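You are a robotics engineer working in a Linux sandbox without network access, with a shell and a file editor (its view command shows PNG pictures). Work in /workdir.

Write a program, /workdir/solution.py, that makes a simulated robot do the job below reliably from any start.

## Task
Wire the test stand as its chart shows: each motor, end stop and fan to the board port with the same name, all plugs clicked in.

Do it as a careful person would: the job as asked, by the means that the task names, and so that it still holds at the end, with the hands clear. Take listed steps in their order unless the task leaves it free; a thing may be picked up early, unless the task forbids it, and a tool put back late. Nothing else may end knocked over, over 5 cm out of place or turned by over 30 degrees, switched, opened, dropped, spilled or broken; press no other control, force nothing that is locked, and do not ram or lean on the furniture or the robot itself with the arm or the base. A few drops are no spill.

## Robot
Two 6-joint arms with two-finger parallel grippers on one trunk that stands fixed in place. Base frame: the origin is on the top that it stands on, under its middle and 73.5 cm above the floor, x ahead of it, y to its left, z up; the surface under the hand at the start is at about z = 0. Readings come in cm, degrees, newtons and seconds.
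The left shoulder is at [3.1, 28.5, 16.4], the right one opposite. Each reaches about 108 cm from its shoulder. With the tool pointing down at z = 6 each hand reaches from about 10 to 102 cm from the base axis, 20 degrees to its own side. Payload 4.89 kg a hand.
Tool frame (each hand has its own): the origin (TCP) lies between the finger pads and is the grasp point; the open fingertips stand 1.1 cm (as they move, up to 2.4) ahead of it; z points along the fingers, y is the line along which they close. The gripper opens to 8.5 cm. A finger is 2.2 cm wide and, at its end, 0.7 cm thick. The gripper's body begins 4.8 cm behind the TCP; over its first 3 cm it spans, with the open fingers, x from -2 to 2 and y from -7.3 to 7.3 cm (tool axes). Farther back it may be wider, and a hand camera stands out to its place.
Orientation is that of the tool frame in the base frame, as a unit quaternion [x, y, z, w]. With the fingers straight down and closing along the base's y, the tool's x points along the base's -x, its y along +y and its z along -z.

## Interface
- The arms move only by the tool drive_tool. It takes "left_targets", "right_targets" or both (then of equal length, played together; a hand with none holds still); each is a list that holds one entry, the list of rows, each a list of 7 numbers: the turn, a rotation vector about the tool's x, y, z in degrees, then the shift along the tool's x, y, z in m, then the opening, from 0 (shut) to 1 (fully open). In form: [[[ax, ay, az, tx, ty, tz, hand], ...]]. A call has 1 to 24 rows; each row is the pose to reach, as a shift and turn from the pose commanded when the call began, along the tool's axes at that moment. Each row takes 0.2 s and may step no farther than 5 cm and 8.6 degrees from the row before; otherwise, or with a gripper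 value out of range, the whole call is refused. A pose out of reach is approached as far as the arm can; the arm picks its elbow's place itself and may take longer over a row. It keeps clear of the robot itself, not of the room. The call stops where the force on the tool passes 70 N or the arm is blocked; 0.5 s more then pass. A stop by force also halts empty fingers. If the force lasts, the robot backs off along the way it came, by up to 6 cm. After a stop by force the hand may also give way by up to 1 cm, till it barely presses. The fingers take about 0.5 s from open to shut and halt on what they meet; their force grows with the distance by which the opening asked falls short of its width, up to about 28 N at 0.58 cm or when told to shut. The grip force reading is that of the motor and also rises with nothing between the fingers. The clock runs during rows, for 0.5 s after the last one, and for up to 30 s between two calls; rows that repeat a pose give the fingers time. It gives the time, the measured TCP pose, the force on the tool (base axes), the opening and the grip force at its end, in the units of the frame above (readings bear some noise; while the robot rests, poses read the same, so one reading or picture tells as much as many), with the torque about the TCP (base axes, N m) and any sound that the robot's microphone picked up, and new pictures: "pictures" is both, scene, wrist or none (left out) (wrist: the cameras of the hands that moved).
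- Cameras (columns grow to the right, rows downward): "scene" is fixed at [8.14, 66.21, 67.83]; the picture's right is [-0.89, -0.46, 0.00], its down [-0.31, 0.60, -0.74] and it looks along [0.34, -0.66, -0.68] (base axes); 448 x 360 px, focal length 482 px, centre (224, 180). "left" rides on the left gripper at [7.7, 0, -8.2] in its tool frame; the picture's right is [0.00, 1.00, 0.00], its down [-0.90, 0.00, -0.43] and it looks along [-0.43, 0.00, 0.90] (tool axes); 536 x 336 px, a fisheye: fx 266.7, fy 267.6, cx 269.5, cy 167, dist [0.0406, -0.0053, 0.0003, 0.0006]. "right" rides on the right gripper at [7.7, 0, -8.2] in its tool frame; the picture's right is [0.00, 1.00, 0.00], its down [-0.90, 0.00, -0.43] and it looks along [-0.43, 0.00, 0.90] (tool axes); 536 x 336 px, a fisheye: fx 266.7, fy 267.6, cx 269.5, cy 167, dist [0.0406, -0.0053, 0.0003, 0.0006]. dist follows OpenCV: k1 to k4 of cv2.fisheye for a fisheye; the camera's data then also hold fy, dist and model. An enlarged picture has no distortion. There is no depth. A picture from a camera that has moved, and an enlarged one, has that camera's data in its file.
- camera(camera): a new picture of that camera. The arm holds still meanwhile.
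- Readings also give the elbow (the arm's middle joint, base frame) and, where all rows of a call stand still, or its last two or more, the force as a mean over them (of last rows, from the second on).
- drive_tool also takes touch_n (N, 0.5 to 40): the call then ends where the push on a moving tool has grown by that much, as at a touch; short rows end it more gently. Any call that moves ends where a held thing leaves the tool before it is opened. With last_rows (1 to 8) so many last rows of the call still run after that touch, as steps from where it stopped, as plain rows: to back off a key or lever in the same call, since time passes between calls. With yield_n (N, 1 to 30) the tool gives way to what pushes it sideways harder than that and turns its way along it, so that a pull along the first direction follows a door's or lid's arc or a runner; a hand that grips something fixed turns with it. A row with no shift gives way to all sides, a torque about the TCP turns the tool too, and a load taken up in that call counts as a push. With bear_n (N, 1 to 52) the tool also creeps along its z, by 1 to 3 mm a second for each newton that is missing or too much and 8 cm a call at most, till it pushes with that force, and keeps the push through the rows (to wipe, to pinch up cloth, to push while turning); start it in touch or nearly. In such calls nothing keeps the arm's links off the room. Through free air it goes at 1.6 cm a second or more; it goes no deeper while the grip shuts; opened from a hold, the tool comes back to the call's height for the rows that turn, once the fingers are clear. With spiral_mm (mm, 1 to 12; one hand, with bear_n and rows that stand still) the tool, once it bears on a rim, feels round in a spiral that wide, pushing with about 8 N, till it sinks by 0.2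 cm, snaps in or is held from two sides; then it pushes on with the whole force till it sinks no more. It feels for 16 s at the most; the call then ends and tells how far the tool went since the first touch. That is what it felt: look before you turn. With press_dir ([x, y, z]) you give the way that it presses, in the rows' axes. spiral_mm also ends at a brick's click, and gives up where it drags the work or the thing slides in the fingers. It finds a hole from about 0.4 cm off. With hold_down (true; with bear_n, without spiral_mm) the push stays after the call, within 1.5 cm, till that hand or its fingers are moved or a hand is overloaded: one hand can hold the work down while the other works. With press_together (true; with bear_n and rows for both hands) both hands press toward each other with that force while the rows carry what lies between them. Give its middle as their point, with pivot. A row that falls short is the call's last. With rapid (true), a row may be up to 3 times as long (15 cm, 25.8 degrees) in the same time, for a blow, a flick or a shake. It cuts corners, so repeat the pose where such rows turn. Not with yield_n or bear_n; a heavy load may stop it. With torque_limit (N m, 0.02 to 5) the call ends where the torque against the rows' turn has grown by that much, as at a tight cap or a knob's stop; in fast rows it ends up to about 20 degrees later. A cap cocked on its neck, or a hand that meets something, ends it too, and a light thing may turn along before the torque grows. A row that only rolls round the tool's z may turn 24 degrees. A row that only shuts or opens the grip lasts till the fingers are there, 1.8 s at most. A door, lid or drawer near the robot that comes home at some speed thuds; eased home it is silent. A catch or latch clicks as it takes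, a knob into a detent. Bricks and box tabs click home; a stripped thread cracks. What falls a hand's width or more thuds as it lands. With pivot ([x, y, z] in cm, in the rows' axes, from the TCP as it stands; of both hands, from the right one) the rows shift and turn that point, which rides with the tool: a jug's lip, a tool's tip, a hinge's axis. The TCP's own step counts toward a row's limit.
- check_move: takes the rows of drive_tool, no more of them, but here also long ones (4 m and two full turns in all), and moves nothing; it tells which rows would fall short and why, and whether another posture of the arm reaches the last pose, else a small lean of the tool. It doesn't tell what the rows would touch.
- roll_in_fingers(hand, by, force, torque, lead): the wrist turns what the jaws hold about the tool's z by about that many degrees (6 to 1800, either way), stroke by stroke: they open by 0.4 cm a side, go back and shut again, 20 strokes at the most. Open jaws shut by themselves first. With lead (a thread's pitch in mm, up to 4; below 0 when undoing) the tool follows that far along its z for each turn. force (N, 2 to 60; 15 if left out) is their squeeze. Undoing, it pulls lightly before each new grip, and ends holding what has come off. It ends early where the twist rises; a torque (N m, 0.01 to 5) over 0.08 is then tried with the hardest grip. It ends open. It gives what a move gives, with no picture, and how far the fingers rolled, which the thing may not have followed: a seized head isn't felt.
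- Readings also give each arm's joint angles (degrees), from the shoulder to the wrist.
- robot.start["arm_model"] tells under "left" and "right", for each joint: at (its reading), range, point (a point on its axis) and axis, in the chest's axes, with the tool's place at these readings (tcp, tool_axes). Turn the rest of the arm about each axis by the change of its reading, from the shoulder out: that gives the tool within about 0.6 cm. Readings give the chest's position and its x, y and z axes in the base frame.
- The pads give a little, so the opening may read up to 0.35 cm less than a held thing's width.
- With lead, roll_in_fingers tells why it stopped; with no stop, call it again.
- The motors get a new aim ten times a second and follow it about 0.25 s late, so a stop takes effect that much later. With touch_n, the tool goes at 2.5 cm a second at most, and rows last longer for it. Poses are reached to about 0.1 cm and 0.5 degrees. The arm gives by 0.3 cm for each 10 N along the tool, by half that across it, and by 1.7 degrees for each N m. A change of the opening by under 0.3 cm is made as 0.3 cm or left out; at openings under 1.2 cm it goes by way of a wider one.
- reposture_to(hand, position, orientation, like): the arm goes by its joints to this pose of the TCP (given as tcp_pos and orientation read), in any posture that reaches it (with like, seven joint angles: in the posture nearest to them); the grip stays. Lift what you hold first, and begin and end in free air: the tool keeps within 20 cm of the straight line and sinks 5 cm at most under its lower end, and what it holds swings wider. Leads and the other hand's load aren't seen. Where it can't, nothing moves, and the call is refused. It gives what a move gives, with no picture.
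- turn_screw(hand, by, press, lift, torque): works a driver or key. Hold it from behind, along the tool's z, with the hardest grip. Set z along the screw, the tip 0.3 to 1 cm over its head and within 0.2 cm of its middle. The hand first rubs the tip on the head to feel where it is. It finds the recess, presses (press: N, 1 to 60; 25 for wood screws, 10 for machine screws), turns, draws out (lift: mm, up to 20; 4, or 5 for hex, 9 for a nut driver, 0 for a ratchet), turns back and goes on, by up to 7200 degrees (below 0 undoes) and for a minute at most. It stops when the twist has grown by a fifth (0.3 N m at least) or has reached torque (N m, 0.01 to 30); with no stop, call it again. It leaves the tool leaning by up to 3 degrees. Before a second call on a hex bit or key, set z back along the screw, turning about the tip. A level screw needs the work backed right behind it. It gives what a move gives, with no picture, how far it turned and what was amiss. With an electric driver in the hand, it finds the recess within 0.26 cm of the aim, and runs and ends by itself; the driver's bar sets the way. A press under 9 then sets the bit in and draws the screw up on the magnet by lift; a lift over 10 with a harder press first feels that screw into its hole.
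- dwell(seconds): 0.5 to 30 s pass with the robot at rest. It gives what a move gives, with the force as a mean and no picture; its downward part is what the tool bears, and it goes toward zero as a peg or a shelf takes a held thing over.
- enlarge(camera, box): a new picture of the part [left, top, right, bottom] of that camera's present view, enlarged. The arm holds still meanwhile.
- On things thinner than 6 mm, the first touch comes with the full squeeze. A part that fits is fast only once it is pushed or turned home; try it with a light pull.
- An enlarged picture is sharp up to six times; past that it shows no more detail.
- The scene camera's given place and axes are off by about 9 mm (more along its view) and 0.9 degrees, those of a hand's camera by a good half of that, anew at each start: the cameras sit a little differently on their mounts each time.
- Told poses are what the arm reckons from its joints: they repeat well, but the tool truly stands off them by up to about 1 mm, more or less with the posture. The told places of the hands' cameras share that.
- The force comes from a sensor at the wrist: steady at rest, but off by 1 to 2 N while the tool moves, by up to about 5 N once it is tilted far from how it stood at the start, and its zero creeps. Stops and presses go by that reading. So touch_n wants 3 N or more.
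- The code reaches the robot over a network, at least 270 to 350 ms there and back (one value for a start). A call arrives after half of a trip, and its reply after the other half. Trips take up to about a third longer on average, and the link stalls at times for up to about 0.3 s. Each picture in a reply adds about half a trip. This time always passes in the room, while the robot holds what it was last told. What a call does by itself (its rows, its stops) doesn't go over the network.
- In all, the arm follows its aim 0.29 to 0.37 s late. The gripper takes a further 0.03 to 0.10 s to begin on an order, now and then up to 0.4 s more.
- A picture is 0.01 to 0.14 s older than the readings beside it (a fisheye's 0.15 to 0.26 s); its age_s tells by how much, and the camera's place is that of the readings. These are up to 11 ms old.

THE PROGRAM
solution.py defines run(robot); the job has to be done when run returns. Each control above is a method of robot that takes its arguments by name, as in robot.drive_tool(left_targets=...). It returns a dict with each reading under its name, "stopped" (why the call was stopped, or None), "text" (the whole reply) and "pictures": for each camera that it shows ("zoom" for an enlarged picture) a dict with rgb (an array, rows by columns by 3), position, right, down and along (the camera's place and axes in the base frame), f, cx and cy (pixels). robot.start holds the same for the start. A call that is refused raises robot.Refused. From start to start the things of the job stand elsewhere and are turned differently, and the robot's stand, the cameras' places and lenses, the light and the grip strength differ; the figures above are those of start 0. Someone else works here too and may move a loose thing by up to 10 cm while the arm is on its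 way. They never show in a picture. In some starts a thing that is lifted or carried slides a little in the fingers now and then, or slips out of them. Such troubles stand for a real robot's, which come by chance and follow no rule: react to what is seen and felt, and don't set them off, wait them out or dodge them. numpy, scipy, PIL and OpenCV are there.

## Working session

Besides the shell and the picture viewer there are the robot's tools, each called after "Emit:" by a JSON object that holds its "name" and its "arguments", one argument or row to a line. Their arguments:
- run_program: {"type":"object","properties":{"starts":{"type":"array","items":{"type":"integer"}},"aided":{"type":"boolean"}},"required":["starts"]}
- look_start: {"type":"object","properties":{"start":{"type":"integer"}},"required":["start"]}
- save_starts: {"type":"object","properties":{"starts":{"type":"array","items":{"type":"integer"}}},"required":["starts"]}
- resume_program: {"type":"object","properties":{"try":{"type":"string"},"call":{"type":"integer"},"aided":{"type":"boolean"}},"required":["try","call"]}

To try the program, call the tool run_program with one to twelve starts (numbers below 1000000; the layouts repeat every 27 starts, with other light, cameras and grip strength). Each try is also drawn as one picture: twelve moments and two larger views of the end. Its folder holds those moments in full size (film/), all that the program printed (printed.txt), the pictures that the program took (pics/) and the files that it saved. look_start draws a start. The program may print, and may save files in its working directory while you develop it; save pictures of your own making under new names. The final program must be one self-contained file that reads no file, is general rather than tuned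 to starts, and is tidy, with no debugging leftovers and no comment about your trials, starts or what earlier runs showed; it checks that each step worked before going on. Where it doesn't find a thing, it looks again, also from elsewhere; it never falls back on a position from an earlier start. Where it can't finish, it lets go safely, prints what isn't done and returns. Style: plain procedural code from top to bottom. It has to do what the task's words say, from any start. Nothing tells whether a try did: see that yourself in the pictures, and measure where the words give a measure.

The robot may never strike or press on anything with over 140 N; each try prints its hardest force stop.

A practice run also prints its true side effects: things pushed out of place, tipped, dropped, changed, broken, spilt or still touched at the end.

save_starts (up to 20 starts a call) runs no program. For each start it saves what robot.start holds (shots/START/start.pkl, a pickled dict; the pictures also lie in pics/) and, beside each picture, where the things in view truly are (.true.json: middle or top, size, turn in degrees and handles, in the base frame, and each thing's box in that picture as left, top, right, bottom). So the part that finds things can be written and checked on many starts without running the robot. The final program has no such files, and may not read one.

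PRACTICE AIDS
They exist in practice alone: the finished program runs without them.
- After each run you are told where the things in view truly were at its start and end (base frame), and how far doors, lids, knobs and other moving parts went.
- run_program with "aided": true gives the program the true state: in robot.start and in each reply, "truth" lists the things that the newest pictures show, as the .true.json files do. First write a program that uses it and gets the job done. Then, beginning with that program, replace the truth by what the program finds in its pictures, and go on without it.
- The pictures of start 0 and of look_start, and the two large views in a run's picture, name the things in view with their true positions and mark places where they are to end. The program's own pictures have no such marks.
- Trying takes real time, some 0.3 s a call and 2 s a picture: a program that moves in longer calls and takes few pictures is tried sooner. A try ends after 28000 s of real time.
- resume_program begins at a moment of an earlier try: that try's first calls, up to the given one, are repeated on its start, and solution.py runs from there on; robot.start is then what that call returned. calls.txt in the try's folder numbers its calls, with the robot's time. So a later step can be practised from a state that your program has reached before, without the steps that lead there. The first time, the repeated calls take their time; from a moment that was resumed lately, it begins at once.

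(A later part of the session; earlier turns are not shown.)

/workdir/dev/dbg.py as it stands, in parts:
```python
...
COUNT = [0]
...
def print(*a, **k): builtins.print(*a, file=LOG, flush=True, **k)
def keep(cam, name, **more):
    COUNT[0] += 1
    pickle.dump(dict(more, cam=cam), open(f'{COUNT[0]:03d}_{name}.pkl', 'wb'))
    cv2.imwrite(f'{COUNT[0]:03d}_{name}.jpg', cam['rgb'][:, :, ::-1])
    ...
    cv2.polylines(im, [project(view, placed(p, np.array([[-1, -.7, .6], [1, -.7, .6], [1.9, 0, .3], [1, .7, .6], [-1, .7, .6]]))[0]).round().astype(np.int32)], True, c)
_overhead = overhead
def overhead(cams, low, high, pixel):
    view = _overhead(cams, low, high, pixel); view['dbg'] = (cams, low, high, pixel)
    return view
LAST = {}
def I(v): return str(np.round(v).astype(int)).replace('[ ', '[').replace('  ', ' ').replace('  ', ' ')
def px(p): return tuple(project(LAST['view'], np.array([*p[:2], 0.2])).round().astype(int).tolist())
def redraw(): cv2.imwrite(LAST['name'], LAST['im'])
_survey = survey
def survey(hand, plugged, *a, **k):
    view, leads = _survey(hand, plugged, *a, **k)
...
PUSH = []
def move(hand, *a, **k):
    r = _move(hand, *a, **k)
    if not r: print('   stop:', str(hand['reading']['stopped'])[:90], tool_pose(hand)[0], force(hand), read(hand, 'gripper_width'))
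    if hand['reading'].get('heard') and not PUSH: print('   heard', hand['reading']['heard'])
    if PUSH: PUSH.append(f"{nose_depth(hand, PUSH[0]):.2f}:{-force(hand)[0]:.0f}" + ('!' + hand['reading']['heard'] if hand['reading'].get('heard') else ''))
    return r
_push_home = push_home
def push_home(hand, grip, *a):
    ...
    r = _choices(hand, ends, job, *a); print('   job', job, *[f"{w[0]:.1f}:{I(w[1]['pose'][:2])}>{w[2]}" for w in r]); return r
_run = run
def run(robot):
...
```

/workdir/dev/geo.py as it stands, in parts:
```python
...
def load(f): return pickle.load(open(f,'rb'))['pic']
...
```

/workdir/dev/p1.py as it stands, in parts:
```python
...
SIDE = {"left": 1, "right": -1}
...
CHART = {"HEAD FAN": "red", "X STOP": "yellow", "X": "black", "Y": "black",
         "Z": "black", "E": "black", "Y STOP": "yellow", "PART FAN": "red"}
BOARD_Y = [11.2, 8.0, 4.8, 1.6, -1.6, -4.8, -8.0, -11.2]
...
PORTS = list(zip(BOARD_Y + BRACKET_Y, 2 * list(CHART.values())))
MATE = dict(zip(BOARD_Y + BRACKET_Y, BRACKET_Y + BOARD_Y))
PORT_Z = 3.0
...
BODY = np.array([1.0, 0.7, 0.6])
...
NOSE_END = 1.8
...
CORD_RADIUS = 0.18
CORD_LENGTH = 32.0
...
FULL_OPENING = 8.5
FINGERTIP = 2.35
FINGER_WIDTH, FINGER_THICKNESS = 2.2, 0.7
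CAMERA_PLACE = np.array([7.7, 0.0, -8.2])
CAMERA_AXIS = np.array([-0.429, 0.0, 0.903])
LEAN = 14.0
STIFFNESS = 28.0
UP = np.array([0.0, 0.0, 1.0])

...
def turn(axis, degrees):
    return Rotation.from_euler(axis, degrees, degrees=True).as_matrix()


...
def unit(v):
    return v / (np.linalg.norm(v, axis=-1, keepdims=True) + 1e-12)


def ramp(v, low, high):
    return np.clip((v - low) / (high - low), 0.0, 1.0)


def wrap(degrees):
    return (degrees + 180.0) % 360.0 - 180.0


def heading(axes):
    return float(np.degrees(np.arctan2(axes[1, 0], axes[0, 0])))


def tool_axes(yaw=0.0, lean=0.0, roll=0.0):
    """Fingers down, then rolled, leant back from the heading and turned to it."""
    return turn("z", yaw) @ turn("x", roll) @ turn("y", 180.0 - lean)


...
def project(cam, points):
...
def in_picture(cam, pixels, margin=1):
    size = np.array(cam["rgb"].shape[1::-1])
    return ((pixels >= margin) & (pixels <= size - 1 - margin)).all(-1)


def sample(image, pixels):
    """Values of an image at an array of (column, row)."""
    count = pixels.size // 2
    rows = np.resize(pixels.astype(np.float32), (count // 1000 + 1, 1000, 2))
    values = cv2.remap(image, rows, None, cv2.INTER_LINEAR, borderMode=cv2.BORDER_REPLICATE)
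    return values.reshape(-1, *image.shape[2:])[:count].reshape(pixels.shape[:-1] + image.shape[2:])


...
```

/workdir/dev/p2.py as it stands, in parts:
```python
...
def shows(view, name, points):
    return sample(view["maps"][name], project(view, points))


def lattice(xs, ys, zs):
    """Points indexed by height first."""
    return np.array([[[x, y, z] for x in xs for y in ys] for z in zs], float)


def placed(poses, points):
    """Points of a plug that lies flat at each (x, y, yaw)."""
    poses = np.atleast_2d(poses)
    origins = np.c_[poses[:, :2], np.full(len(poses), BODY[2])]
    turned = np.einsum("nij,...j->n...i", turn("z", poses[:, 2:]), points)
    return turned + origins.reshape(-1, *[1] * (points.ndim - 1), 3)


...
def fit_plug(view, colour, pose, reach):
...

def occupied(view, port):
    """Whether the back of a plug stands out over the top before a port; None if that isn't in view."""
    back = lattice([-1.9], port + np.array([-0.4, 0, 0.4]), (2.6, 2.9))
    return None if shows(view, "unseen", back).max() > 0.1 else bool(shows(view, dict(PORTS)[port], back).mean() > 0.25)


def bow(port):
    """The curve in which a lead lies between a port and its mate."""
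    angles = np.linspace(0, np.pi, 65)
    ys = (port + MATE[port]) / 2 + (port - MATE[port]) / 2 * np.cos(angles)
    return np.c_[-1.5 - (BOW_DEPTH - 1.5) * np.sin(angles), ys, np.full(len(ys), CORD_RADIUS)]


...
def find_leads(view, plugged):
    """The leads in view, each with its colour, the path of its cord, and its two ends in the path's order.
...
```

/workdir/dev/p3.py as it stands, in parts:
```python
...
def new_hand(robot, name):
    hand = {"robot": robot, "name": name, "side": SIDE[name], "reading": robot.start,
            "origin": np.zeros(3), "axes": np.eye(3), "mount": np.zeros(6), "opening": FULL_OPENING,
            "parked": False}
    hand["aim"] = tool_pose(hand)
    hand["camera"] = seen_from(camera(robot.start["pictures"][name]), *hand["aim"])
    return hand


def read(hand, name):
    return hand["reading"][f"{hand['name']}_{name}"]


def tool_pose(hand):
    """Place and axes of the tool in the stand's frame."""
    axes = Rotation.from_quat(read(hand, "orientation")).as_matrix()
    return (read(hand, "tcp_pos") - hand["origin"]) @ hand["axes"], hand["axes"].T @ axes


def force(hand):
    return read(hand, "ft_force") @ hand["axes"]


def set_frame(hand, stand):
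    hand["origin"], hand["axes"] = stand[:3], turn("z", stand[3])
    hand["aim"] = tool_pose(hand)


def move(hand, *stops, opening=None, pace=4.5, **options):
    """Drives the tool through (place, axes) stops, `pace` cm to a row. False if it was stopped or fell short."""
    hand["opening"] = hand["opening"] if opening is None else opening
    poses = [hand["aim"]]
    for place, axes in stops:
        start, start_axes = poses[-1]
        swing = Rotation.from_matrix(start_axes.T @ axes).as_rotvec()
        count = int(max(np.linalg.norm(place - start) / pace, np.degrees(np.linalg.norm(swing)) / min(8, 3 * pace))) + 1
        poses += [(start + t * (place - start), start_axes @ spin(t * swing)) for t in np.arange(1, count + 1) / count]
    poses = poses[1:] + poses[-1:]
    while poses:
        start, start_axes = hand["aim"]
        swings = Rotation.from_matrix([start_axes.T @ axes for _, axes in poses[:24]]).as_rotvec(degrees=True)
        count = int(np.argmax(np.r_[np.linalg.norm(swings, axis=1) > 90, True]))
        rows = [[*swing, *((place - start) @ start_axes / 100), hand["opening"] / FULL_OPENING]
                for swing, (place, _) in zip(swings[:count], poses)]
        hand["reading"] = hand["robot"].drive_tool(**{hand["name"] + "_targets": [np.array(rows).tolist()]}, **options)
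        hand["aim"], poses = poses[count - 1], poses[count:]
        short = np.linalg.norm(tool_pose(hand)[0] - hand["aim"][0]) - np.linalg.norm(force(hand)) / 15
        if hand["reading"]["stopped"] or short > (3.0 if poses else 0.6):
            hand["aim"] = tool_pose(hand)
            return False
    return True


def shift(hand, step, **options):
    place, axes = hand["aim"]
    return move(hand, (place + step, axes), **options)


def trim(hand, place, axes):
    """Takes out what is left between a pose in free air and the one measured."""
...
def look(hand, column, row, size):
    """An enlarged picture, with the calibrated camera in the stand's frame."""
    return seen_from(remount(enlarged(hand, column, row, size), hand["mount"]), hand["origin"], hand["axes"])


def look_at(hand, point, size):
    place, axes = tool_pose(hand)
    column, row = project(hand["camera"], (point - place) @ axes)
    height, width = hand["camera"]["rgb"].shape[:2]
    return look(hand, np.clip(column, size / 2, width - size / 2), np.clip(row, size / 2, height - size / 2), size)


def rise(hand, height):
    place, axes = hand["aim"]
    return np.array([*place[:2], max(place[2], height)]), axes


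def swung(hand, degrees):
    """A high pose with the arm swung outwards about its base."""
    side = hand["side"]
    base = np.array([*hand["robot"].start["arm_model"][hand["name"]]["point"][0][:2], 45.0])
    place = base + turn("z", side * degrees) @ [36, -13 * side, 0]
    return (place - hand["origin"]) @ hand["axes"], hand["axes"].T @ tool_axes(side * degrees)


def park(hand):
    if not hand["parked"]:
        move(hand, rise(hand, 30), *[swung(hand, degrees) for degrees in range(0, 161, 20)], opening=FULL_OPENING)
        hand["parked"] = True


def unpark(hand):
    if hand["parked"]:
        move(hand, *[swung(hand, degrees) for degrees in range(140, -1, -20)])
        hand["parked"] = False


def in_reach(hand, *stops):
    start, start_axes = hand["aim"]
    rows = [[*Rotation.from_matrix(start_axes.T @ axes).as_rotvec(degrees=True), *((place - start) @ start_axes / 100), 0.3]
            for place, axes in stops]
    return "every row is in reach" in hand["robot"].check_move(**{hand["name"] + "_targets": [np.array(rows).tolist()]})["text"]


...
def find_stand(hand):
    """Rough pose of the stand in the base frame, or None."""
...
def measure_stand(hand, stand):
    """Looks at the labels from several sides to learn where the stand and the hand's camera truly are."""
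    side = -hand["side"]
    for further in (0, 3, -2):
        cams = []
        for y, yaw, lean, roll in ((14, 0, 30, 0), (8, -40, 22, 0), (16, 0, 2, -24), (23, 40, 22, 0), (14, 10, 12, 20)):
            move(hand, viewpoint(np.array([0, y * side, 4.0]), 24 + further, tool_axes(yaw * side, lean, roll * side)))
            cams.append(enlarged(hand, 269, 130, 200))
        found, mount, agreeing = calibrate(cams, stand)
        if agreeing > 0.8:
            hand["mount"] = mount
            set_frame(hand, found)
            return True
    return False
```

View /workdir/v/a.png

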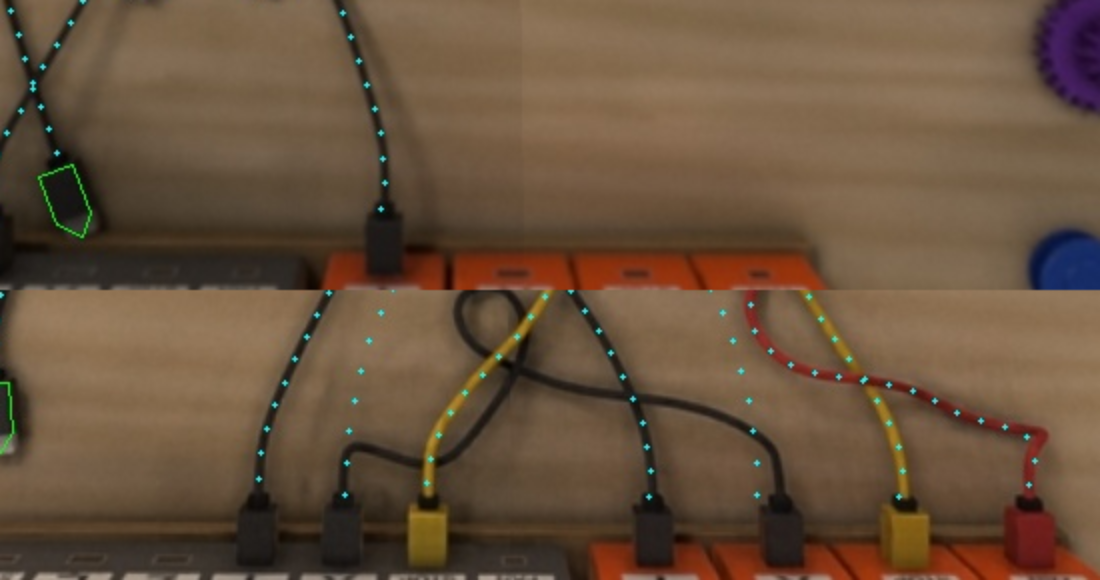

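```bash
cd /workdir/dev; cp p4.py p4_015.py
python3 - <<'E'
import re
s=open('p2.py').read()
a=s.index('def occupied'); b=s.index('def bow(')
s=s[:a]+s[b:]
open('p2.py','w').write(s)
s=open('p3.py').read()
s=s.replace('''            "parked": False}''','''            "parked": False, "sounds": ""}''')
s=s.replace('''        hand["aim"], poses = poses[count - 1], poses[count:]
''','''        hand["sounds"] += hand["reading"].get("heard", "")
        hand["aim"], poses = poses[count - 1], poses[count:]
''')
s=s.replace('''def set_frame(hand, stand):''','''def heard(hand, sound):
    """Whether a sound has come since it was last asked for."""
    sounds, hand["sounds"] = hand["sounds"], hand["sounds"].replace(sound, "")
    return sound in sounds


def in_base_frame(hand, points):
    return hand["origin"][:2] + points[..., :2] @ hand["axes"][:2, :2].T


def set_frame(hand, stand):''')
open('p3.py','w').write(s)
s=open('p1.py').read()
s=s.replace('''LEAN = 14.0
''','''LEAN = 14.0
STAND_OFF = 1.3
''')
open('p1.py','w').write(s)
E
cat > p4.py <<'E'


# ---------------------------------------------------------------- picking up

def survey(hand, plugged, aside):
    """A view of the side of the top that this hand serves, and the leads in it."""
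    def robot_body(ground):
        x, y = np.moveaxis(in_base_frame(hand, ground), -1, 0)
        return (x < 16.5) & (abs(y) > 31) | (x < 7) & (abs(y) < 9)

    axes = tool_axes(0, -8)
    place = np.array([-17.5, -(14 + aside) * hand["side"], 46])
    move(hand, rise(hand, 14), *turning(hand, (place - axes @ CAMERA_PLACE, axes)), opening=FULL_OPENING)
    cams = [look(hand, column, 108, 216) for column in (174, 364)]
    view = overhead(cams, (-40, place[1] - 38), (2, place[1] + 38), 0.08, robot_body)
    return view, find_leads(view, plugged)


def look_closely(hand, colour, pose):
    """A close view of a plug and its pose there, or None if it has gone."""
    axes = tool_axes(np.clip(pose[2], -45, 45), -5)
    move(hand, (np.array([max(pose[0], -22), pose[1], 25]) - axes @ CAMERA_PLACE, axes))
    view = overhead([look_at(hand, np.array([*pose[:2], 0]), 130)], pose[:2] - 7, pose[:2] + 7, 0.04)
    pose, quality = fit_plug(view, colour, pose, 0.8)
    return (view, pose) if quality > 0.45 else None


def pinch_pose(point, yaw, lean, clearance):
    """The tool's pose with the fingertips over a point and their lowest corner so far above the top."""
    axes = tool_axes(yaw, lean)
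    tip = np.array([*point[:2], clearance + FINGER_WIDTH / 2 * abs(np.sin(np.radians(lean)))])
    return tip - FINGERTIP * axes[:, 2], axes


def plug_pinch(pose, clearance=0.14):
    return pinch_pose(placed(pose, np.array([-0.35, 0, 0]))[0], pose[2], LEAN, clearance)


def raised(pose, height):
    return pose[0] + height * UP, pose[1]


def clears_stand(pose):
    """Whether the fingers, the knuckles, the camera and the wrist keep off the stand and its chart."""
    parts = (((-1.1, 1.1), 1.9, FINGERTIP), ((-1.5, 1.5), 4.0, -1.5), ((-2, 2), 6.5, -4.8), ((4, 10), 3, -6.7), ((-6, 6), 6, -24))
    x, y, z = (pose[0] + np.array([[x, y, z] for xs, half, z in parts for x in xs for y in (-half, half)]) @ pose[1].T).T
    return bool(((x < -0.7) | (x < 4) & (z > np.where(abs(y) < 11, 7, 11))).all())


def can_pinch(hand, *poses):
    return all(map(clears_stand, poses)) and in_reach(hand, raised(poses[0], 12), *poses, raised(poses[-1], 12))


def pinch(hand, pose, opening, short):
    """Comes down on a pose and shuts the fingers. Gives the width held, or 0 if they were stopped more than `short` above it."""
    if not move(hand, rise(hand, 14), *turning(hand, raised(pose, 12)), raised(pose, 3.5), opening=opening):
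        return 0.0
    trim(hand, *raised(pose, 3.5))
    if not move(hand, pose, touch_n=4) and hand["aim"][0][2] > pose[0][2] + short:
        return 0.0
    move(hand, opening=0)
    return read(hand, "gripper_width")


def let_go(hand):
    move(hand, opening=max(min(read(hand, "gripper_width"), 1.8), 0.6) + 0.9)
    for back in (0.2, 1.5, 3.0):
        if shift(hand, np.array([-back, 0, 4]), touch_n=4):
            break
        shift(hand, -UP, opening=hand["opening"] + 0.6)
    move(hand, rise(hand, 14))


def take_plug(hand, view, pose):
    """Gives the width held, and the grip: the plug's middle in the tool's frame, and the lean that holds it level."""
    beside = placed(pose, lattice(np.arange(-1.6, 1.0, 0.15), (-1.8, -1.6, -1.4, -1.2, -1.0, 1.0, 1.2, 1.4, 1.6, 1.8), (-0.4,)))
    width = pinch(hand, plug_pinch(pose, 0.42 if shows(view, "thing", beside).max() > 0.75 else 0.14), 2.3, 0.5)
    place, axes = tool_pose(hand)
    return width, ((np.array([*pose[:2], BODY[2]]) - place) @ axes * [1, 0, 1], LEAN)


def holding(grip, centre, yaw=0.0, roll=0.0):
    """The tool's pose that puts the held plug level at a place and heading."""
    axes = tool_axes(yaw, grip[1], roll)
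    return np.array(centre) - axes @ grip[0], axes


def free_spot(view, near):
    """A bare place on the top close to a point."""
    spots = lattice(np.arange(-20, -6.5), near[1] + np.arange(-6, 6.5), [0])[0]
    clutter = sample(cv2.GaussianBlur(view["maps"]["thing"], (0, 0), 1.5 / view["pixel"]), project(view, spots))
    return spots[(clutter + 0.008 * np.linalg.norm(spots[:, :2] - near, axis=1)).argmin(), :2]


def roll_over(hand, grip, pose, way):
    """Tips a plug that was taken on its side, so that it falls flat when it is let go."""
    for roll, x in itertools.product((52 * way, -52 * way), (pose[0], pose[0] - 5)):
        upright, tipped = holding(grip, [x, pose[1], 3.0], pose[2]), holding(grip, [x, pose[1], 2.0], pose[2], roll)
        if clears_stand(tipped) and in_reach(hand, upright, tipped, raised(tipped, 14)):
            return move(hand, rise(hand, upright[0][2]), upright, raised(tipped, 1), tipped, touch_n=5)
    return False


# ---------------------------------------------------------------- plugging in

def nose_depth(hand, grip):
    place, axes = tool_pose(hand)
    return (place + axes @ grip[0])[0] + NOSE_END


def line_up(hand, colour, grip, port):
    """Holds a plug just before a port and looks at both. Gives the grip as it is seen and the port's mouth, or None."""
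    for _ in range(3):
        trim(hand, *holding(grip, [-NOSE_END - STAND_OFF, port, PORT_Z]))
        place, axes = tool_pose(hand)
        cam = look(hand, 269, 235, 120)
        pose, quality = fit_held(cam, colour, place + axes @ grip[0])
        lean = grip[1] + pose[3] - 2
        if quality < 0.6 or not 0 < lean < 40:
            return None
        grip = (pose[:3] + 0.035 * UP - place) @ axes, max(lean, 5)
        if abs(pose[3] - 2) < 5:
            mouth, shown = fit_port(cam, colour, port)
            return grip, mouth if shown > 0.45 else np.array([0, port, PORT_Z])
    return None


def push_on(hand, grip, hardest):
    """Pushes a plug on in short steps and eases off. Gives "clicked", "blocked" at the mouth, "stuck" inside, or "nothing"."""
    heard(hand, "snap")
    depths, outcome = 2 * [nose_depth(hand, grip)], None
    while outcome is None:
        shift(hand, np.array([0.25, 0, 0]), pace=0.5)
        depths.append(nose_depth(hand, grip))
        push = -force(hand)[0]
        if heard(hand, "snap"):
            outcome = "clicked"
        elif push > 17 and depths[-1] < min(0.45, depths[-3] + 0.08):
            outcome = "blocked"
        elif push > hardest or depths[-1] > 1.25 or len(depths) > 20:
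            outcome = "stuck" if push > 15 else "nothing"
    shift(hand, np.array([force(hand)[0] / STIFFNESS, 0, 0]))
    return outcome


def press_home(hand, port):
    """Presses on the back of the plug in a port with the fingers astride its cord. Gives whether it sits home."""
    place, axes = plug_pinch(np.array([-BODY[0], port, 0]), PORT_Z - BODY[2] + 0.14)
    corner = np.array([-FINGER_WIDTH / 2, 0, FINGERTIP])
    behind = place - [2.9, 0, 0], axes
    move(hand, rise(hand, 14), raised(behind, 5), opening=2.0)
    move(hand, behind, touch_n=4)
    move(hand, opening=1.0)
    grip = corner + [BODY[0], 0, 0] @ axes, LEAN
    move(hand, (place - [1.7, 0, 0], axes), pace=1.0, touch_n=4)
    outcome = push_on(hand, grip, 42)
    home = outcome == "clicked" or outcome == "stuck" and nose_depth(hand, grip) > 0.6
    shift(hand, np.array([-0.6, 0, 0]))
    let_go(hand)
    return home


def insert(hand, colour, grip, port):
    """From just before a port, pushes the held plug in. Gives how that went, and the grip."""
    outcome = "blocked"
    for dither in (0, 0.1, -0.15):
        lined = line_up(hand, colour, grip, port)
        if lined is None:
            break
        grip, mouth = lined
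        before = holding(grip, mouth + [-NOSE_END - 0.3, 0, dither])
        move(hand, before, pace=0.5, touch_n=4)
        trim(hand, *before)
        outcome = push_on(hand, grip, 32)
        if outcome != "blocked":
            break
        grip = grip[0] - [nose_depth(hand, grip) - 0.05, 0, 0] @ before[1], grip[1]
        shift(hand, np.array([-STAND_OFF, 0, 0]), pace=1.0)
    return outcome, grip


def plug_in(hand, view, end, port, route, way):
    """Takes a loose plug along a route to a port. Gives whether it clicked in; if not, it is laid down again."""
    close = look_closely(hand, end["colour"], end["pose"])
    if close is None:
        return False
    width, grip = take_plug(hand, *close)
    outcome = None
    if abs(width - 2 * BODY[1]) < 0.08:
        stops = [raised(hand["aim"], 4)] + [holding(grip, [*point, 4.6]) for point in route]
        stops += [holding(grip, [-5, port, 4.2]), holding(grip, [-NOSE_END - STAND_OFF, port, PORT_Z])]
        spot = None
        if move(hand, *stops, touch_n=7) and read(hand, "gripper_width") > 1:
            outcome, grip = insert(hand, end["colour"], grip, port)
            spot = free_spot(view, (-10, port))
        if outcome not in ("clicked", "stuck") and read(hand, "gripper_width") > 1:
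            if spot is not None:
                move(hand, holding(grip, [-5, port, PORT_Z]), holding(grip, [*spot, 4]), touch_n=12)
            place, axes = hand["aim"]
            shift(hand, (BODY[2] + 0.15 - (place + axes @ grip[0])[2]) * UP, touch_n=4)
    elif width > 1:
        roll_over(hand, grip, close[1], way)
    let_go(hand)
    return outcome == "clicked" or outcome == "stuck" and press_home(hand, port)


# ---------------------------------------------------------------- making room

def depth_in(points, outlines):
    """How far points lie inside the deepest of some outlines; below 0 outside of them all."""
    depth = np.full(points.shape[:-1], -99.0)
    for outline in outlines:
        sides = ConvexHull(outline[:, :2]).equations
        depth = np.maximum(depth, -(points[..., :2] @ sides[:, :2].T + sides[:, 2]).max(-1))
    return depth


def plug_points(ends):
    poses = np.array([end["pose"] for end in ends if end["port"] is None and end["seen"]] + [[99.0, 0, 0]])
    return placed(poses, lattice((-1, 0, 1, 1.7), (-0.55, 0.55), (0,))).reshape(-1, 3)[:, :2]


def is_loose(lead):
    return all(end["port"] is None for end in lead["ends"])


def free_length(view, colour, path, others):
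    """How far along a cord's path no other loose lead lies over it."""
    fine = np.linspace(path[:-1], path[1:], 5, endpoint=False).transpose(1, 0, 2).reshape(-1, 3)
    covered = np.zeros(len(fine), bool)
    for other in filter(is_loose, others):
        near = cKDTree(other["path"]).query(fine)[0] < 0.4
        covered |= near & ((other["colour"] == colour) | (shows(view, colour, fine) < 0.5 * shows(view, other["colour"], fine)))
    return 0.1 * np.argmax(np.r_[covered, True])


def loose_ends(view, leads):
    """Each loose plug with its lead, its cord's path from there, the lead's other end, and the other cords and plugs."""
    ends = []
    for lead in leads:
        others = [other for other in leads if other is not lead]
        cords = np.vstack([np.full((1, 2), 99.0)] + [other["path"][:, :2] for other in others])
        plugs = plug_points([end for other in others for end in other["ends"]])
        for way in (1, -1):
            (end, partner), path = lead["ends"][::way], lead["path"][::way]
            if end["port"] is None:
                ends.append(dict(end, lead=lead, colour=lead["colour"], path=path[:, :2], partner=partner, cords=cords, plugs=plugs,
                                 free=free_length(view, lead["colour"], path, others)))
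    return ends


def hemmed_in(end):
    """Whether a cord crosses a loose plug, or another plug lies where the fingers must go."""
    def within(points, half_length, half_width):
        return (abs((points - end["pose"][:2]) @ turn("z", end["pose"][2])[:2, :2]) < [half_length, half_width]).all(1).any()

    return (within(np.vstack([end["cords"], end["path"][10:]]), 1.8, 0.8)
            or within(np.vstack([end["plugs"], plug_points([end["partner"]])]), 1.7, 1.85))


def near_robot(hand, points):
    """How much the camera, behind plugs at these points, would crowd the robot's trunk or its arms' feet."""
    cameras = in_base_frame(hand, points - [10, 0])
    feet = [(hand["robot"].start["arm_model"][name]["point"][0][:2], 13) for name in SIDE] + [((0, 0), 9)]
    return sum(ramp(np.linalg.norm(cameras - place, axis=-1), radius + 1, radius - 1) for place, radius in feet)


def plan_drag(hand, view, end, keep_off, failures):
    """Where to pinch a plug or its cord, and where to take it so that the plug lies free and outside some outlines.

    Gives the plan's cost, two poses of the tool and the fingers' opening, or None.
    """
    path, pose, partner = end["path"], end["pose"], end["partner"]
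    loose = partner["port"] is None
    twists = (0,) if loose and abs(pose[2]) < 75 else (0, -35, 35, -70, 70)
    moves = np.array(list(itertools.product(np.arange(-22.5, 9.1, 1.5), np.arange(-10.5, 10.6, 1.5), twists)))
    steps, turns = moves[:, :2], turn("z", moves[:, 2:])[:, :2, :2]
    length = np.linalg.norm(steps, axis=1)
    cords, plugs = cKDTree(end["cords"]), cKDTree(end["plugs"])
    shares = np.linspace(0.1, 1, 8)[:, None, None]
    backward = unit(path[20] - pose[:2])

    def place_cost(points):
        base = in_base_frame(hand, points)
        return (10 * ramp(depth_in(points, keep_off), -4, -1.5) + 12 * near_robot(hand, points)
                + 5 * ramp(cords.query(points)[0], 3.0, 1.5) + 5 * ramp(plugs.query(points)[0], 3.5, 2.0)
                + 12 * ((points[:, 0] > -6) | (base[:, 0] < 13) | (abs(points[:, 1]) > 35) | (abs(base[:, 1]) > 8 + 1.05 * base[:, 0])))

    common = (0.12 * length + 3 * ramp(length, 5, 2) + 20 * (length < 2) + 6 * ramp(abs(wrap(pose[2] + moves[:, 2])), 45, 150)
              + 0.02 * abs(moves[:, 2]) + 6 * ramp(steps @ backward, end["free"] - 2, end["free"] + 2))
    if loose:
        apart = partner["pose"][:2] - pose[:2]
        narrow = np.linalg.norm(apart) < 8
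        across = unit(apart - apart @ backward * backward)
        other = partner["pose"][:2] + narrow * np.outer(steps @ backward, backward)
        common += 0.5 * place_cost(other) + 1.5 * np.maximum(steps @ across - (apart @ across - 3.2), 0)

    plans = []
    for k in range(0, 35, 2):
        if k == 2 or k == 0 and (hemmed_in(end) or not end["seen"]):
            continue
        grip, yaw = (path[k], np.degrees(np.arctan2(*(path[k - 2] - path[k + 2])[::-1]))) if k else (pose[:2], pose[2])
        opening = 1.5 if k else 2.3
        room = np.outer((-1, 1), opening / 2 + np.array([0, 0.35, 0.7])).ravel()
        fingers = placed(np.array([*grip, yaw]), lattice(np.arange(-1.3, 1.4, 0.2), room, (-0.4,)))
        crowded = shows(view, "thing", fingers).max() + shows(view, "unseen", fingers).max()
        doubt = ramp(shows(view, end["colour"], np.c_[path[max(k - 2, 0):k + 3], np.full(min(k + 3, 5), CORD_RADIUS)]).mean(), 0.5, 0.2)
        plug = grip + steps + turns @ (pose[:2] - grip)
        cost = (common + place_cost(plug) + (8 * crowded + 6 * doubt + 0.5 + 0.06 * k if k else 2 * crowded)
                + 0.002 * k * abs(moves[:, 2]) + 0.012 * k * np.linalg.norm(steps - length[:, None] * unit(grip - pose[:2]), axis=1)
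                + 0.2 * length * (cords.query(grip + shares * steps)[0] < 1.3).mean(0)
                + 0.4 * length * (plugs.query(grip + shares * steps)[0] < 1.8).mean(0)
                + 0.3 * length * (plugs.query(pose[:2] + shares * (plug - pose[:2]))[0] < 1.2).mean(0)
                + 3 * sum(np.linalg.norm(grip - spot) < 1.5 for spot in failures))
        if not loose:
            cost += 10 * np.maximum(np.linalg.norm(grip + steps - [-3, partner["port"]], axis=1) - (CORD_LENGTH - k / 2 - 6), 0)
        plans += [(cost[i], grip, yaw, moves[i], opening) for i in np.argsort(cost)[:3]]
    for cost, grip, yaw, step, opening in sorted(plans, key=lambda plan: plan[0])[:20]:
        clearance = 0.04 if opening < 2 else 0.4
        for facing in sorted((wrap(yaw), wrap(yaw + 180)), key=abs):
            poses = pinch_pose(grip, facing, 0, clearance), pinch_pose(grip + step[:2], facing + step[2], 0, clearance + 0.1)
            if can_pinch(hand, *poses):
                return cost, *poses, opening
    return None


def drag(hand, start, end, opening, lift):
    """Pinches a cord or a plug and draws it over the top. Gives whether it got there."""
    held = pinch(hand, start, opening, 1.25) > 0.1
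    arrived = held and move(hand, raised(start, lift), raised(end, lift), touch_n=5)
    if held:
        shift(hand, (end[0][2] - hand["aim"][0][2]) * UP, touch_n=4)
    let_go(hand)
    return arrived


# ---------------------------------------------------------------- the job

def natural_port(end, job):
    """Of a job's two ports, the one that this plug reaches without putting a loop in its cord."""
    x, y = (end["path"] - end["path"][0]).T
    return (min if x[:-1] @ y[1:] < y[:-1] @ x[1:] else max)(job, MATE[job])


def lead_for(job, leads, plugged):
    """The lead that is begun for a job, else the loose one that lies nearest to where it is wanted, else None."""
    side, colour = np.sign(job), dict(PORTS)[job]
    if {job, MATE[job]} & plugged:
        return next((lead for lead in leads if any(end["port"] in (job, MATE[job]) for end in lead["ends"])), None)
    jobs = [y for y in BOARD_Y if y * side > 0 and dict(PORTS)[y] == colour and not {y, MATE[y]} & plugged]
    loose = [lead for lead in leads if is_loose(lead) and lead["colour"] == colour]
    whole = [lead for lead in loose if all(end["seen"] for end in lead["ends"])]
    loose = sorted(loose if len(whole) < len(jobs) else whole, key=lambda lead: -side * lead["path"][:, 1].mean())[:len(jobs)]
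    return loose[0 if abs(job) == max(map(abs, jobs)) else -1] if loose else None


def trouble(hand, end, bows, failures):
    """What speaks against taking a plug where it lies; 0 if nothing does."""
    pose = end["pose"]
    return (4 * (not end["seen"]) + 2 * hemmed_in(end) + 0.6 * sum(np.linalg.norm(pose[:2] - spot) < 1.5 for spot in failures)
            + 1.5 * (is_loose(end["lead"]) and depth_in(pose[:2], bows) > -1) + 8 * (not can_pinch(hand, plug_pinch(pose))))


def next_plug(hand, ends, job, plugged, bows, failures):
    """Of a lead's loose ends the one to go on with, its port, its trouble, and the end that is to blame for that."""
    ways = []
    for end in ends:
        own = trouble(hand, end, bows, failures)
        if end["partner"]["port"] is not None:
            return end, MATE[end["partner"]["port"]], own, end
        other, port = next(other for other in ends if other is not end), natural_port(end, job)
        others = 1.5 * (depth_in(other["pose"][:2], bows) > -1) + 1.2 * (not other["seen"])
        spread = (other["pose"][1] - port) * np.sign(MATE[port] - port)
        ways.append((own + others + 4 * ramp(spread, 12, -2), end, port, own + others, end if own >= others or not other["seen"] else other))
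    return min(ways, key=lambda way: way[0])[1:]


def plan_route(hand, end, port, bows):
    """Points over which a plug is carried, so that the other one of its lead doesn't get caught in the bows."""
    x, y = end["pose"][:2]
    routes = [[(-8, port)]]
    if is_loose(end["lead"]):
        ahead = max(-12 - x, 0)
        lane = end["partner"]["pose"][:2] + np.outer(np.linspace(0, ahead + 3, 6), [1, 0])
        if depth_in(lane, bows).max() < -1.5:
            routes.insert(0, [(x + ahead, y), (-9, port)])
        else:
            routes = [[(turn_x, port)] for turn_x in (-16, -13, -10.5) if turn_x > x] + routes
    for route in routes[:-1]:
        if in_reach(hand, *[raised(plug_pinch(np.array([*point, 0])), 4) for point in route]):
            return route
    return routes[-1]


def sweeps(jobs, leads, plugged):
    """For each job, the outline of the ground that its lead goes over."""
    found = [lead_for(job, leads, plugged) for job in jobs]
    return [np.vstack([bow(job)] + ([] if lead is None else [lead["path"]])) for job, lead in zip(jobs, found)], found


def make_way(hand, view, leads, ends, jobs, plugged, bows, failures):
    """A plan to draw back a plug that lies where the next job's lead has to go, or None."""
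    outlines, taken = sweeps(jobs, leads, plugged)
    for end in sorted(ends, key=lambda end: -end["pose"][0]):
        place = end["pose"][:2]
        if (end["seen"] and is_loose(end["lead"]) and end["lead"] is not taken[0]
                and depth_in(place, outlines[:1]) > -1.5 and depth_in(place, bows) < 0):
            before = next((k for k, lead in enumerate(taken) if lead is end["lead"]), len(taken))
            plan = plan_drag(hand, view, end, bows + outlines[:before], failures)
            if plan and plan[0] < 14:
                return plan
    return None


def wire_side(hand, plugged):
    """Wires the half of the stand across from this hand's arm, making room where that is needed."""
    order = [-y * hand["side"] for y in (1.6, 8.0, 4.8, 11.2)]
    tries, cleared, failures = dict.fromkeys(order, 0), dict.fromkeys(order, 0), []
    for attempt in range(60):
        if heard(hand, "pop"):
            plugged -= {y for y in sorted(plugged) if y * hand["side"] < 2 and not press_home(hand, y)}
        jobs = sorted([job for job in order if not {job, MATE[job]} <= plugged],
                      key=lambda job: (tries[job] // 10, not {job, MATE[job]} & plugged))
        if not jobs:
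            return
        job = jobs[0]
        view, leads = survey(hand, plugged, (0, 0, 0, 5, 0, -5)[tries[job] % 6])
        ends, lead = loose_ends(view, leads), lead_for(job, leads, plugged)
        bows = [other["path"] for other in leads if all(end["port"] is not None for end in other["ends"])]
        own = [end for end in ends if end["lead"] is lead]
        plan = None
        if own and is_loose(lead) and cleared[job] < 4:
            plan = make_way(hand, view, leads, ends, jobs, plugged, bows, failures)
        cleared[job] += plan is not None
        tries[job] += plan is None
        if own and plan is None:
            end, port, risk, culprit = next_plug(hand, own, job, plugged, bows, failures)
            if risk > 0.9 + 0.15 * (tries[job] % 10):
                plan = plan_drag(hand, view, culprit, bows if is_loose(lead) else [], failures)
            if plan is None:
                if risk < 4 and plug_in(hand, view, end, port, plan_route(hand, end, port, bows), (1, -1)[attempt // 2 % 2]):
                    plugged.add(port)
                    tries[job] = 0
                else:
                    failures.append(end["pose"][:2])
        if plan is not None:
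            drag(hand, *plan[1:], 2 if tries[job] % 10 < 6 else 6)
            failures.append(plan[1][0][:2])
        failures = failures[-8:]


def run(robot):
    hands = [new_hand(robot, name) for name in SIDE]
    plugged, stand = set(), None
    for hand, idle in 2 * (hands[::-1], hands):
        if all(y in plugged for y, _ in PORTS if y * hand["side"] < 0):
            continue
        park(idle)
        unpark(hand)
        stand = find_stand(hand) if stand is None else stand
        if stand is None:
            continue
        if hand["measured"] or measure_stand(hand, stand):
            wire_side(hand, plugged)
        move(hand, rise(hand, 30), opening=FULL_OPENING)
    missing = [name for name, y in zip(CHART, BOARD_Y) if not {y, MATE[y]} <= plugged]
    print("Not wired: " + ", ".join(missing) if missing else "All leads are wired and clicked in.")
E
python3 - <<'E'
s=open('/workdir/dev/p3.py').read()
s=s.replace('''"parked": False, "sounds": ""}''','''"parked": False, "measured": False, "sounds": ""}''')
s=s.replace('''    side = -hand["side"]
    for further''','''    side = -hand["side"]
    set_frame(hand, stand)
    for further''')
s=s.replace('''            hand["mount"] = mount
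''','''            hand["mount"], hand["measured"] = mount, True
''')
s=s.replace('''def swung(hand''','''def turning(hand, pose):
    """Stops on the way to a pose, so that the wrist doesn't turn through its far side."""
    start, end = (wrap(heading(axes) + 180) for _, axes in (hand["aim"], pose))
    halfway = (rise(hand, 14)[0] + pose[0]) / 2, tool_axes((start + end) / 2)
    return [halfway, pose] if abs(end - start) > 150 else [pose]


def swung(hand''')
open('/workdir/dev/p3.py','w').write(s)
E
cat > build.sh <<'E'
#!/bin/bash
cd /workdir/dev
if [ "$1" = final ]; then cat p1.py p2.py p2b.py p3.py p4.py > ../solution.py; else cat p1.py p2.py p2b.py p3.py p4.py dbg.py $1 > ../solution.py; fi
python3 -m py_compile ../solution.py && wc -l ../solution.py
E
python3 - <<'E'
s=open('/workdir/dev/dbg.py').read()
a=s.index('_overhead = overhead'); b=s.index('LAST = {}')
s=s[:a]+'''_overhead = overhead
def overhead(cams, low, high, pixel, *hidden):
    view = _overhead(cams, low, high, pixel, *hidden); view['dbg'] = (cams, low, high, pixel)
    return view
'''+s[b:]
a=s.index('_push_home = push_home'); b=s.index('_run = run')
s=s[:a]+'''_push_on = push_on
def push_on(hand, grip, *a):
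    PUSH.append(grip); r = _push_on(hand, grip, *a); print('   push', r, *PUSH[1:], force(hand)); PUSH.clear(); return r
_pinch = pinch
def pinch(hand, *a):
    w = _pinch(hand, *a); print('   pinch', w, f'z{tool_pose(hand)[0][2]:.2f}'); return w
_fit_held = fit_held
def fit_held(cam, colour, centre):
    r = _fit_held(cam, colour, centre)
    keep(cam, 'hand', colour=colour, centre=centre, fit=r)
    print(f'   held {COUNT[0]}', ','.join(f'{v:.2f}' for v in r[0][:3] - centre), f'p{r[0][3]:.0f} q{r[1]:.2f}'); return r
_fit_port = fit_port
def fit_port(cam, colour, port):
    r = _fit_port(cam, colour, port); print('   port', ','.join(f'{v:.2f}' for v in r[0][1:] - [port, 3]), f'q{r[1]:.2f}'); return r
_press_home = press_home
def press_home(hand, port):
    r = _press_home(hand, port); print('   PRESS', port, r); return r
_roll_over = roll_over
def roll_over(hand, grip, pose, way):
    r = _roll_over(hand, grip, pose, way); print('   ROLL', way, r); return r
_plug_in = plug_in
def plug_in(hand, view, end, port, route, *a):
    pts = [px(end['pose'])] + [px(p) for p in route] + [px((-2, port))]
    cv2.polylines(LAST['im'], [np.array(pts)], False, (255, 255, 255), 1); redraw()
    print('  PLUG', end['colour'], I(end['pose']), port); r = _plug_in(hand, view, end, port, route, *a)
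    if not r: print('   FAILED')
    return r
_drag = drag
def drag(hand, start, end, *a):
    cv2.arrowedLine(LAST['im'], px(start[0]), px(end[0]), (255, 0, 0), 2, tipLength=0.1); redraw()
    print('  DRAG', I([*start[0][:2], wrap(heading(start[1]) + 180)]), I([*end[0][:2], wrap(heading(end[1]) + 180)])); r = _drag(hand, start, end, *a)
    if not r: print('   FAILED')
    return r
_plan_drag = plan_drag
def plan_drag(hand, view, end, *a):
    r = _plan_drag(hand, view, end, *a); print('   plan', end['colour'][0], I(end['pose']), f"free{end['free']:.0f}", None if r is None else round(r[0], 1)); return r
_next_plug = next_plug
def next_plug(hand, ends, job, *a):
    r = _next_plug(hand, ends, job, *a); print('   job', job, f"{r[2]:.1f}:{I(r[0]['pose'])}>{r[1]}"); return r
'''+s[b:]
open('/workdir/dev/dbg.py','w').write(s)
E
cat > lg.py <<'E'
import sys,re
d=sys.argv[1]; lo=int(sys.argv[2]) if len(sys.argv)>2 else 0; hi=int(sys.argv[3]) if len(sys.argv)>3 else 9999
full=len(sys.argv)>4
t=open(f'/workdir/runs/{d}/log.txt').read()
for blk in re.split(r'\n(?=#|calibrate|Not wired|All leads|Traceback)',t):
    m=re.match(r'#(\d+)',blk)
    if not m:
        if lo==0 and not (blk.startswith('calib') and float(blk.split('\n')[0].split()[-1])>0.85): print(blk[:1500].strip())
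        continue
    n=int(m.group(1))
    if not lo<=n<=hi: continue
    out=[f'#{n}']
    ls=blk.split('\n'); bad=full or 'FAILED' in blk or 'blocked' in blk or 'stuck' in blk
    if full: out=[ls[0]]
    for l in ls[1:]:
        l=l.strip()
        if l.startswith('job'):
            if bad or 'DRAG' in blk: out.append('j'+l[4:])
        elif l.startswith('PLUG'): out.append('P'+l[5]+l[l.index(' ',5):])
        elif l.startswith('DRAG'): out.append('D'+l[4:])
        elif l.startswith('stop'):
            k='touch' if 'force on the tool changed' in l else 'short' if 'None' in l else l[5:60]
            v=re.findall(r'\[([^\]]*)\]',l)
            if bad or k!='touch': out.append(k+'@'+','.join(f'{float(x):.1f}' for x in v[-2].split()))
        elif l.startswith('pinch'):
            if bad or abs(float(l.split()[1])-1.41)>0.02: out.append('w'+l.split()[1])
        elif l.startswith('held'):
            if bad or abs(float(l.split()[3][1:]))>6: out.append('h'+l[5:])
        elif l.startswith('port'):
            if bad: out.append(l)
        elif l.startswith('push'):
            p=l.split('[')[0].split()[1:]
            out.append(p[-2].replace('!snap','!') if 'snap' in l and not full else ' '.join(p))
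        elif l=='FAILED': out.append('XX')
        else: out.append(l)
    print(' '.join(out))
E
cat > t8.py <<'E'
# offline: planner on saved surveys with a fake robot
import pickle,sys,time,glob
exec(''.join(open(f'/workdir/dev/p{k}.py').read() for k in (1,2,'2b',3,4)))
np.set_printoptions(suppress=True,precision=1,linewidth=170)
class R:
    start=pickle.load(open('/workdir/shots/5/start.pkl','rb'))
    def check_move(self,**k): return {'text':'every row is in reach'}
def picture_of(cams, view):
    im = np.zeros(view['ground'].shape, np.uint8)
    for cam in cams[::-1]:
        px = project(cam, view['ground']); m = in_picture(cam, px)
        im[m] = sample(cam['rgb'], px)[m]
    return im[:, :, ::-1].copy()
ims=[]
for a in sys.argv[1:]:
    r,s,n=a.split(':'); d=pickle.load(open(f'../runs/{int(r):03d}_start{s}/{int(n):03d}_survey.pkl','rb')); t=time.time()
    hand=new_hand(R(),d['name']); hand['origin'],hand['axes']=d['origin'],d['axes']
    def robot_body(ground):
        x, y = np.moveaxis(in_base_frame(hand, ground), -1, 0)
        return (x < 16.5) & (abs(y) > 31) | (x < 7) & (abs(y) < 9)
    view=overhead(*d['args'],robot_body); plugged=d['plugged']; leads=find_leads(view,plugged); t1=time.time()
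    im=picture_of(d['args'][0],view)
    def px(p): return tuple(project(view, np.array([*p[:2], 0.2])).round().astype(int).tolist())
    for l in leads:
        for p in project(view, l['path'])[::2]: cv2.circle(im, tuple(p.round().astype(int)), 1, (255, 255, 0), -1)
    ends=loose_ends(view,leads)
    order=[-y * hand["side"] for y in (1.6, 8.0, 4.8, 11.2)]
    jobs=sorted([job for job in order if not {job, MATE[job]} <= plugged],key=lambda job: not {job, MATE[job]} & plugged); job=jobs[0]
    lead=lead_for(job,leads,plugged); own=[e for e in ends if e['lead'] is lead]
    bows=[o["path"] for o in leads if all(e["port"] is not None for e in o["ends"])]
    plan=make_way(hand,view,leads,ends,jobs,plugged,bows,[]) if own and is_loose(lead) else None
    txt=''
    if own:
        end,port,risk,culprit=next_plug(hand,own,job,plugged,bows,[]); txt=f'job {job} port {port} risk {risk}'
        if plan is None and risk>1: plan=plan_drag(hand,view,culprit,bows if is_loose(lead) else [],[])
        cv2.polylines(im,[np.array([px(end['pose'])]+[px(p) for p in plan_route(hand,end,port,bows)]+[px((-2,port))])],False,(255,255,255),1)
    if plan: cv2.arrowedLine(im,px(plan[1][0]),px(plan[2][0]),(255,0,0),2,tipLength=0.1)
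    for e in ends:
        if e['free']<31: cv2.circle(im,px(e['path'][int(e['free']*2)]),6,(0,255,0),1)
    print(a,txt,plan and round(plan[0],1),round(t1-t,1),round(time.time()-t1,1))
    i=im[50:,150:-150]; g=np.percentile(i[100:400],70); i=(255*((i/g*0.62).clip(0,1))).astype(np.uint8)
    i=cv2.resize(i,None,fx=.68,fy=.68,interpolation=cv2.INTER_AREA); cv2.putText(i,a,(3,14),0,0.5,(255,255,255),2); ims.append(i)
H=min(i.shape[0] for i in ims);W=min(i.shape[1] for i in ims);ims=[i[:H,:W] for i in ims]; cols=3
while len(ims)%cols: ims.append(ims[0]*0)
cv2.imwrite('/workdir/v/a.png',np.vstack([np.hstack(ims[k:k+cols]) for k in range(0,len(ims),cols)]))
E
./build.sh; for s in 0 2 5 9 17 22; do grep -A1 '^calib' ../runs/015_start$s/log.txt | grep -o '^#[0-9]*' | tr -d '#' | sed "s/^/15:$s:/"; done | tr '\n' ' ' > firsts.txt; cat firsts.txt; python3 t8.py $(cat firsts.txt)
```

```text
1247 ../solution.py
15:0:1 15:0:48 15:2:1 15:2:38 15:5:1 15:5:38 15:9:1 15:9:55 15:17:1 15:17:96 15:22:1 15:22:82 15:0:1 job 1.6 port 16.4 risk 0.0 10.1 2.2 0.2
15:0:48 job -1.6 port -1.6 risk 0.0 8.8 2.2 0.1
15:2:1 job 1.6 port 16.4 risk 0.0 2.0 2.1 0.1
15:2:38 job -1.6 port -16.4 risk 0.0 9.2 2.2 0.2
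15:5:1 job 1.6 port 16.4 risk 0.0 2.9 2.3 0.1
15:5:38 job -1.6 port -1.6 risk 0.0 2.2 2.1 0.1
15:9:1 job 1.6 port 16.4 risk 0.0 8.7 2.0 0.1
15:9:55 job -1.6 port -16.4 risk 0.0 5.5 2.3 0.1
15:17:1 job 1.6 port 16.4 risk 0.0 11.8 2.1 0.2
15:17:96 job -1.6 port -16.4 risk 3.5 9.4 2.4 0.3
15:22:1 job 1.6 port 16.4 risk 0.0 4.1 2.1 0.1
15:22:82 job -1.6 port -16.4 risk 0.0 None 2.0 0.2
```

View /workdir/v/a.png

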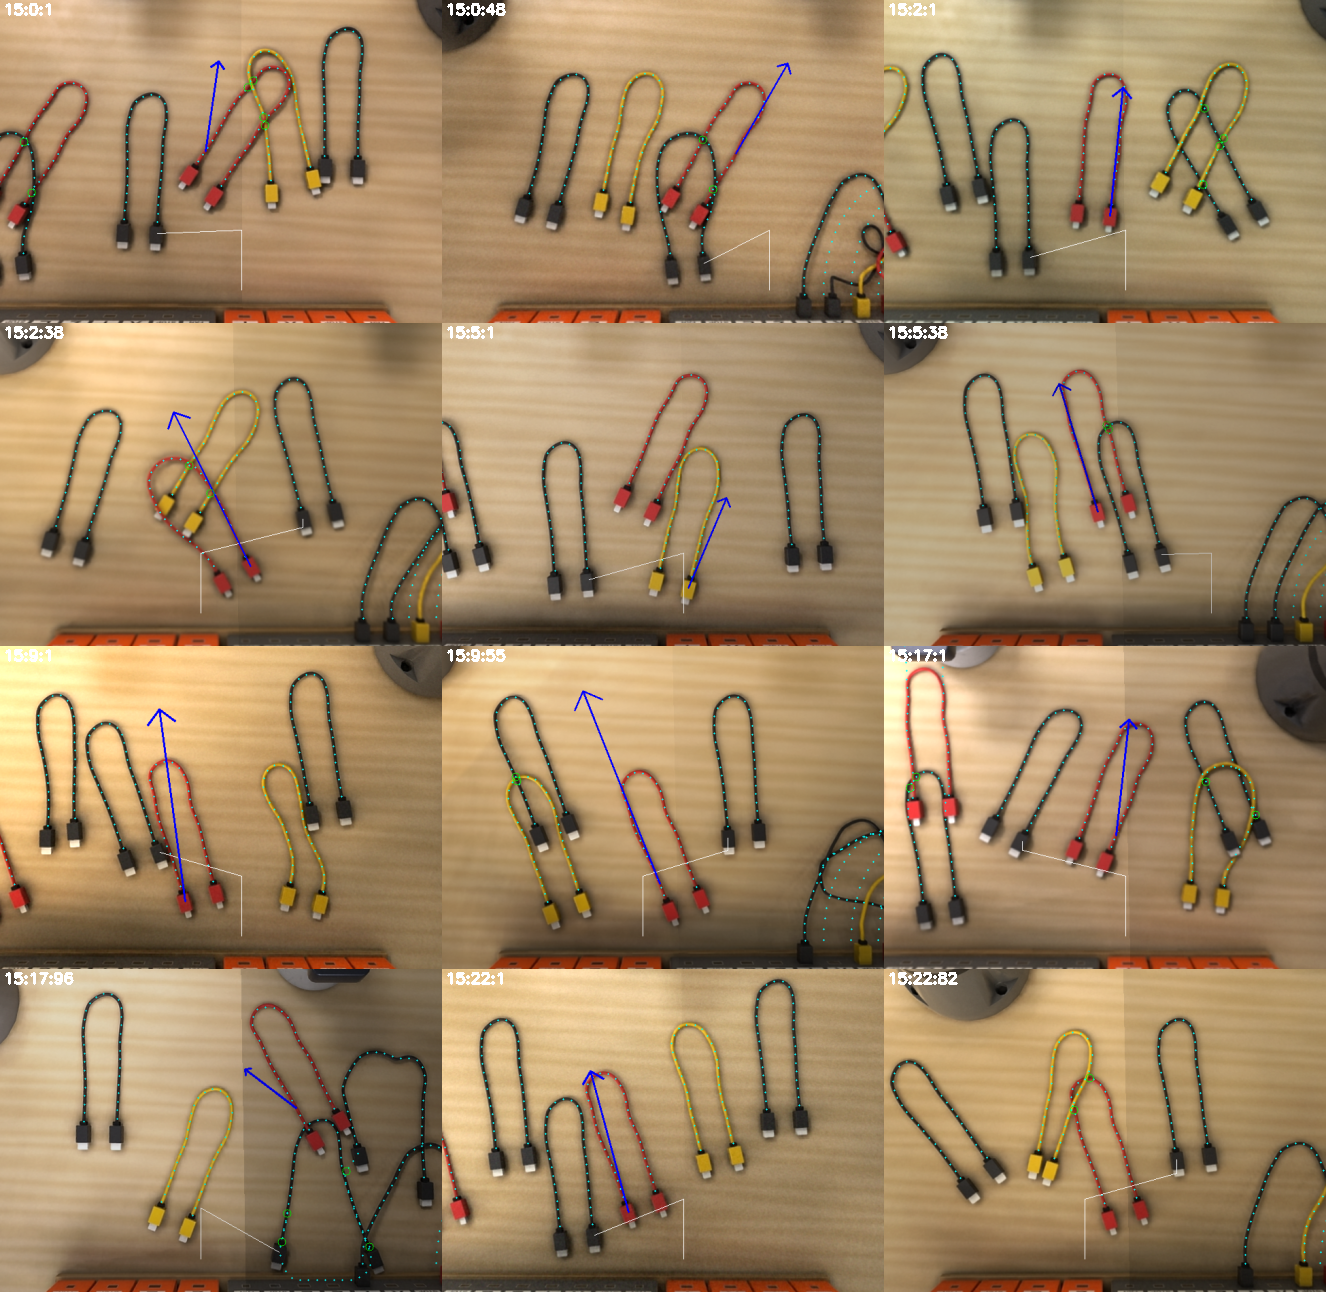

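```bash
cd /workdir/dev; sed -i 's/+ 6 \* ramp(steps @ backward, end\["free"\] - 2, end\["free"\] + 2))/+ 12 * ramp(steps @ backward, end["free"] - 2, end["free"] + 3))/' p4.py; grep -n 'end\["free"\]' p4.py; ./build.sh
```

```text
290:              + 0.02 * abs(moves[:, 2]) + 12 * ramp(steps @ backward, end["free"] - 2, end["free"] + 3))
1247 ../solution.py
```

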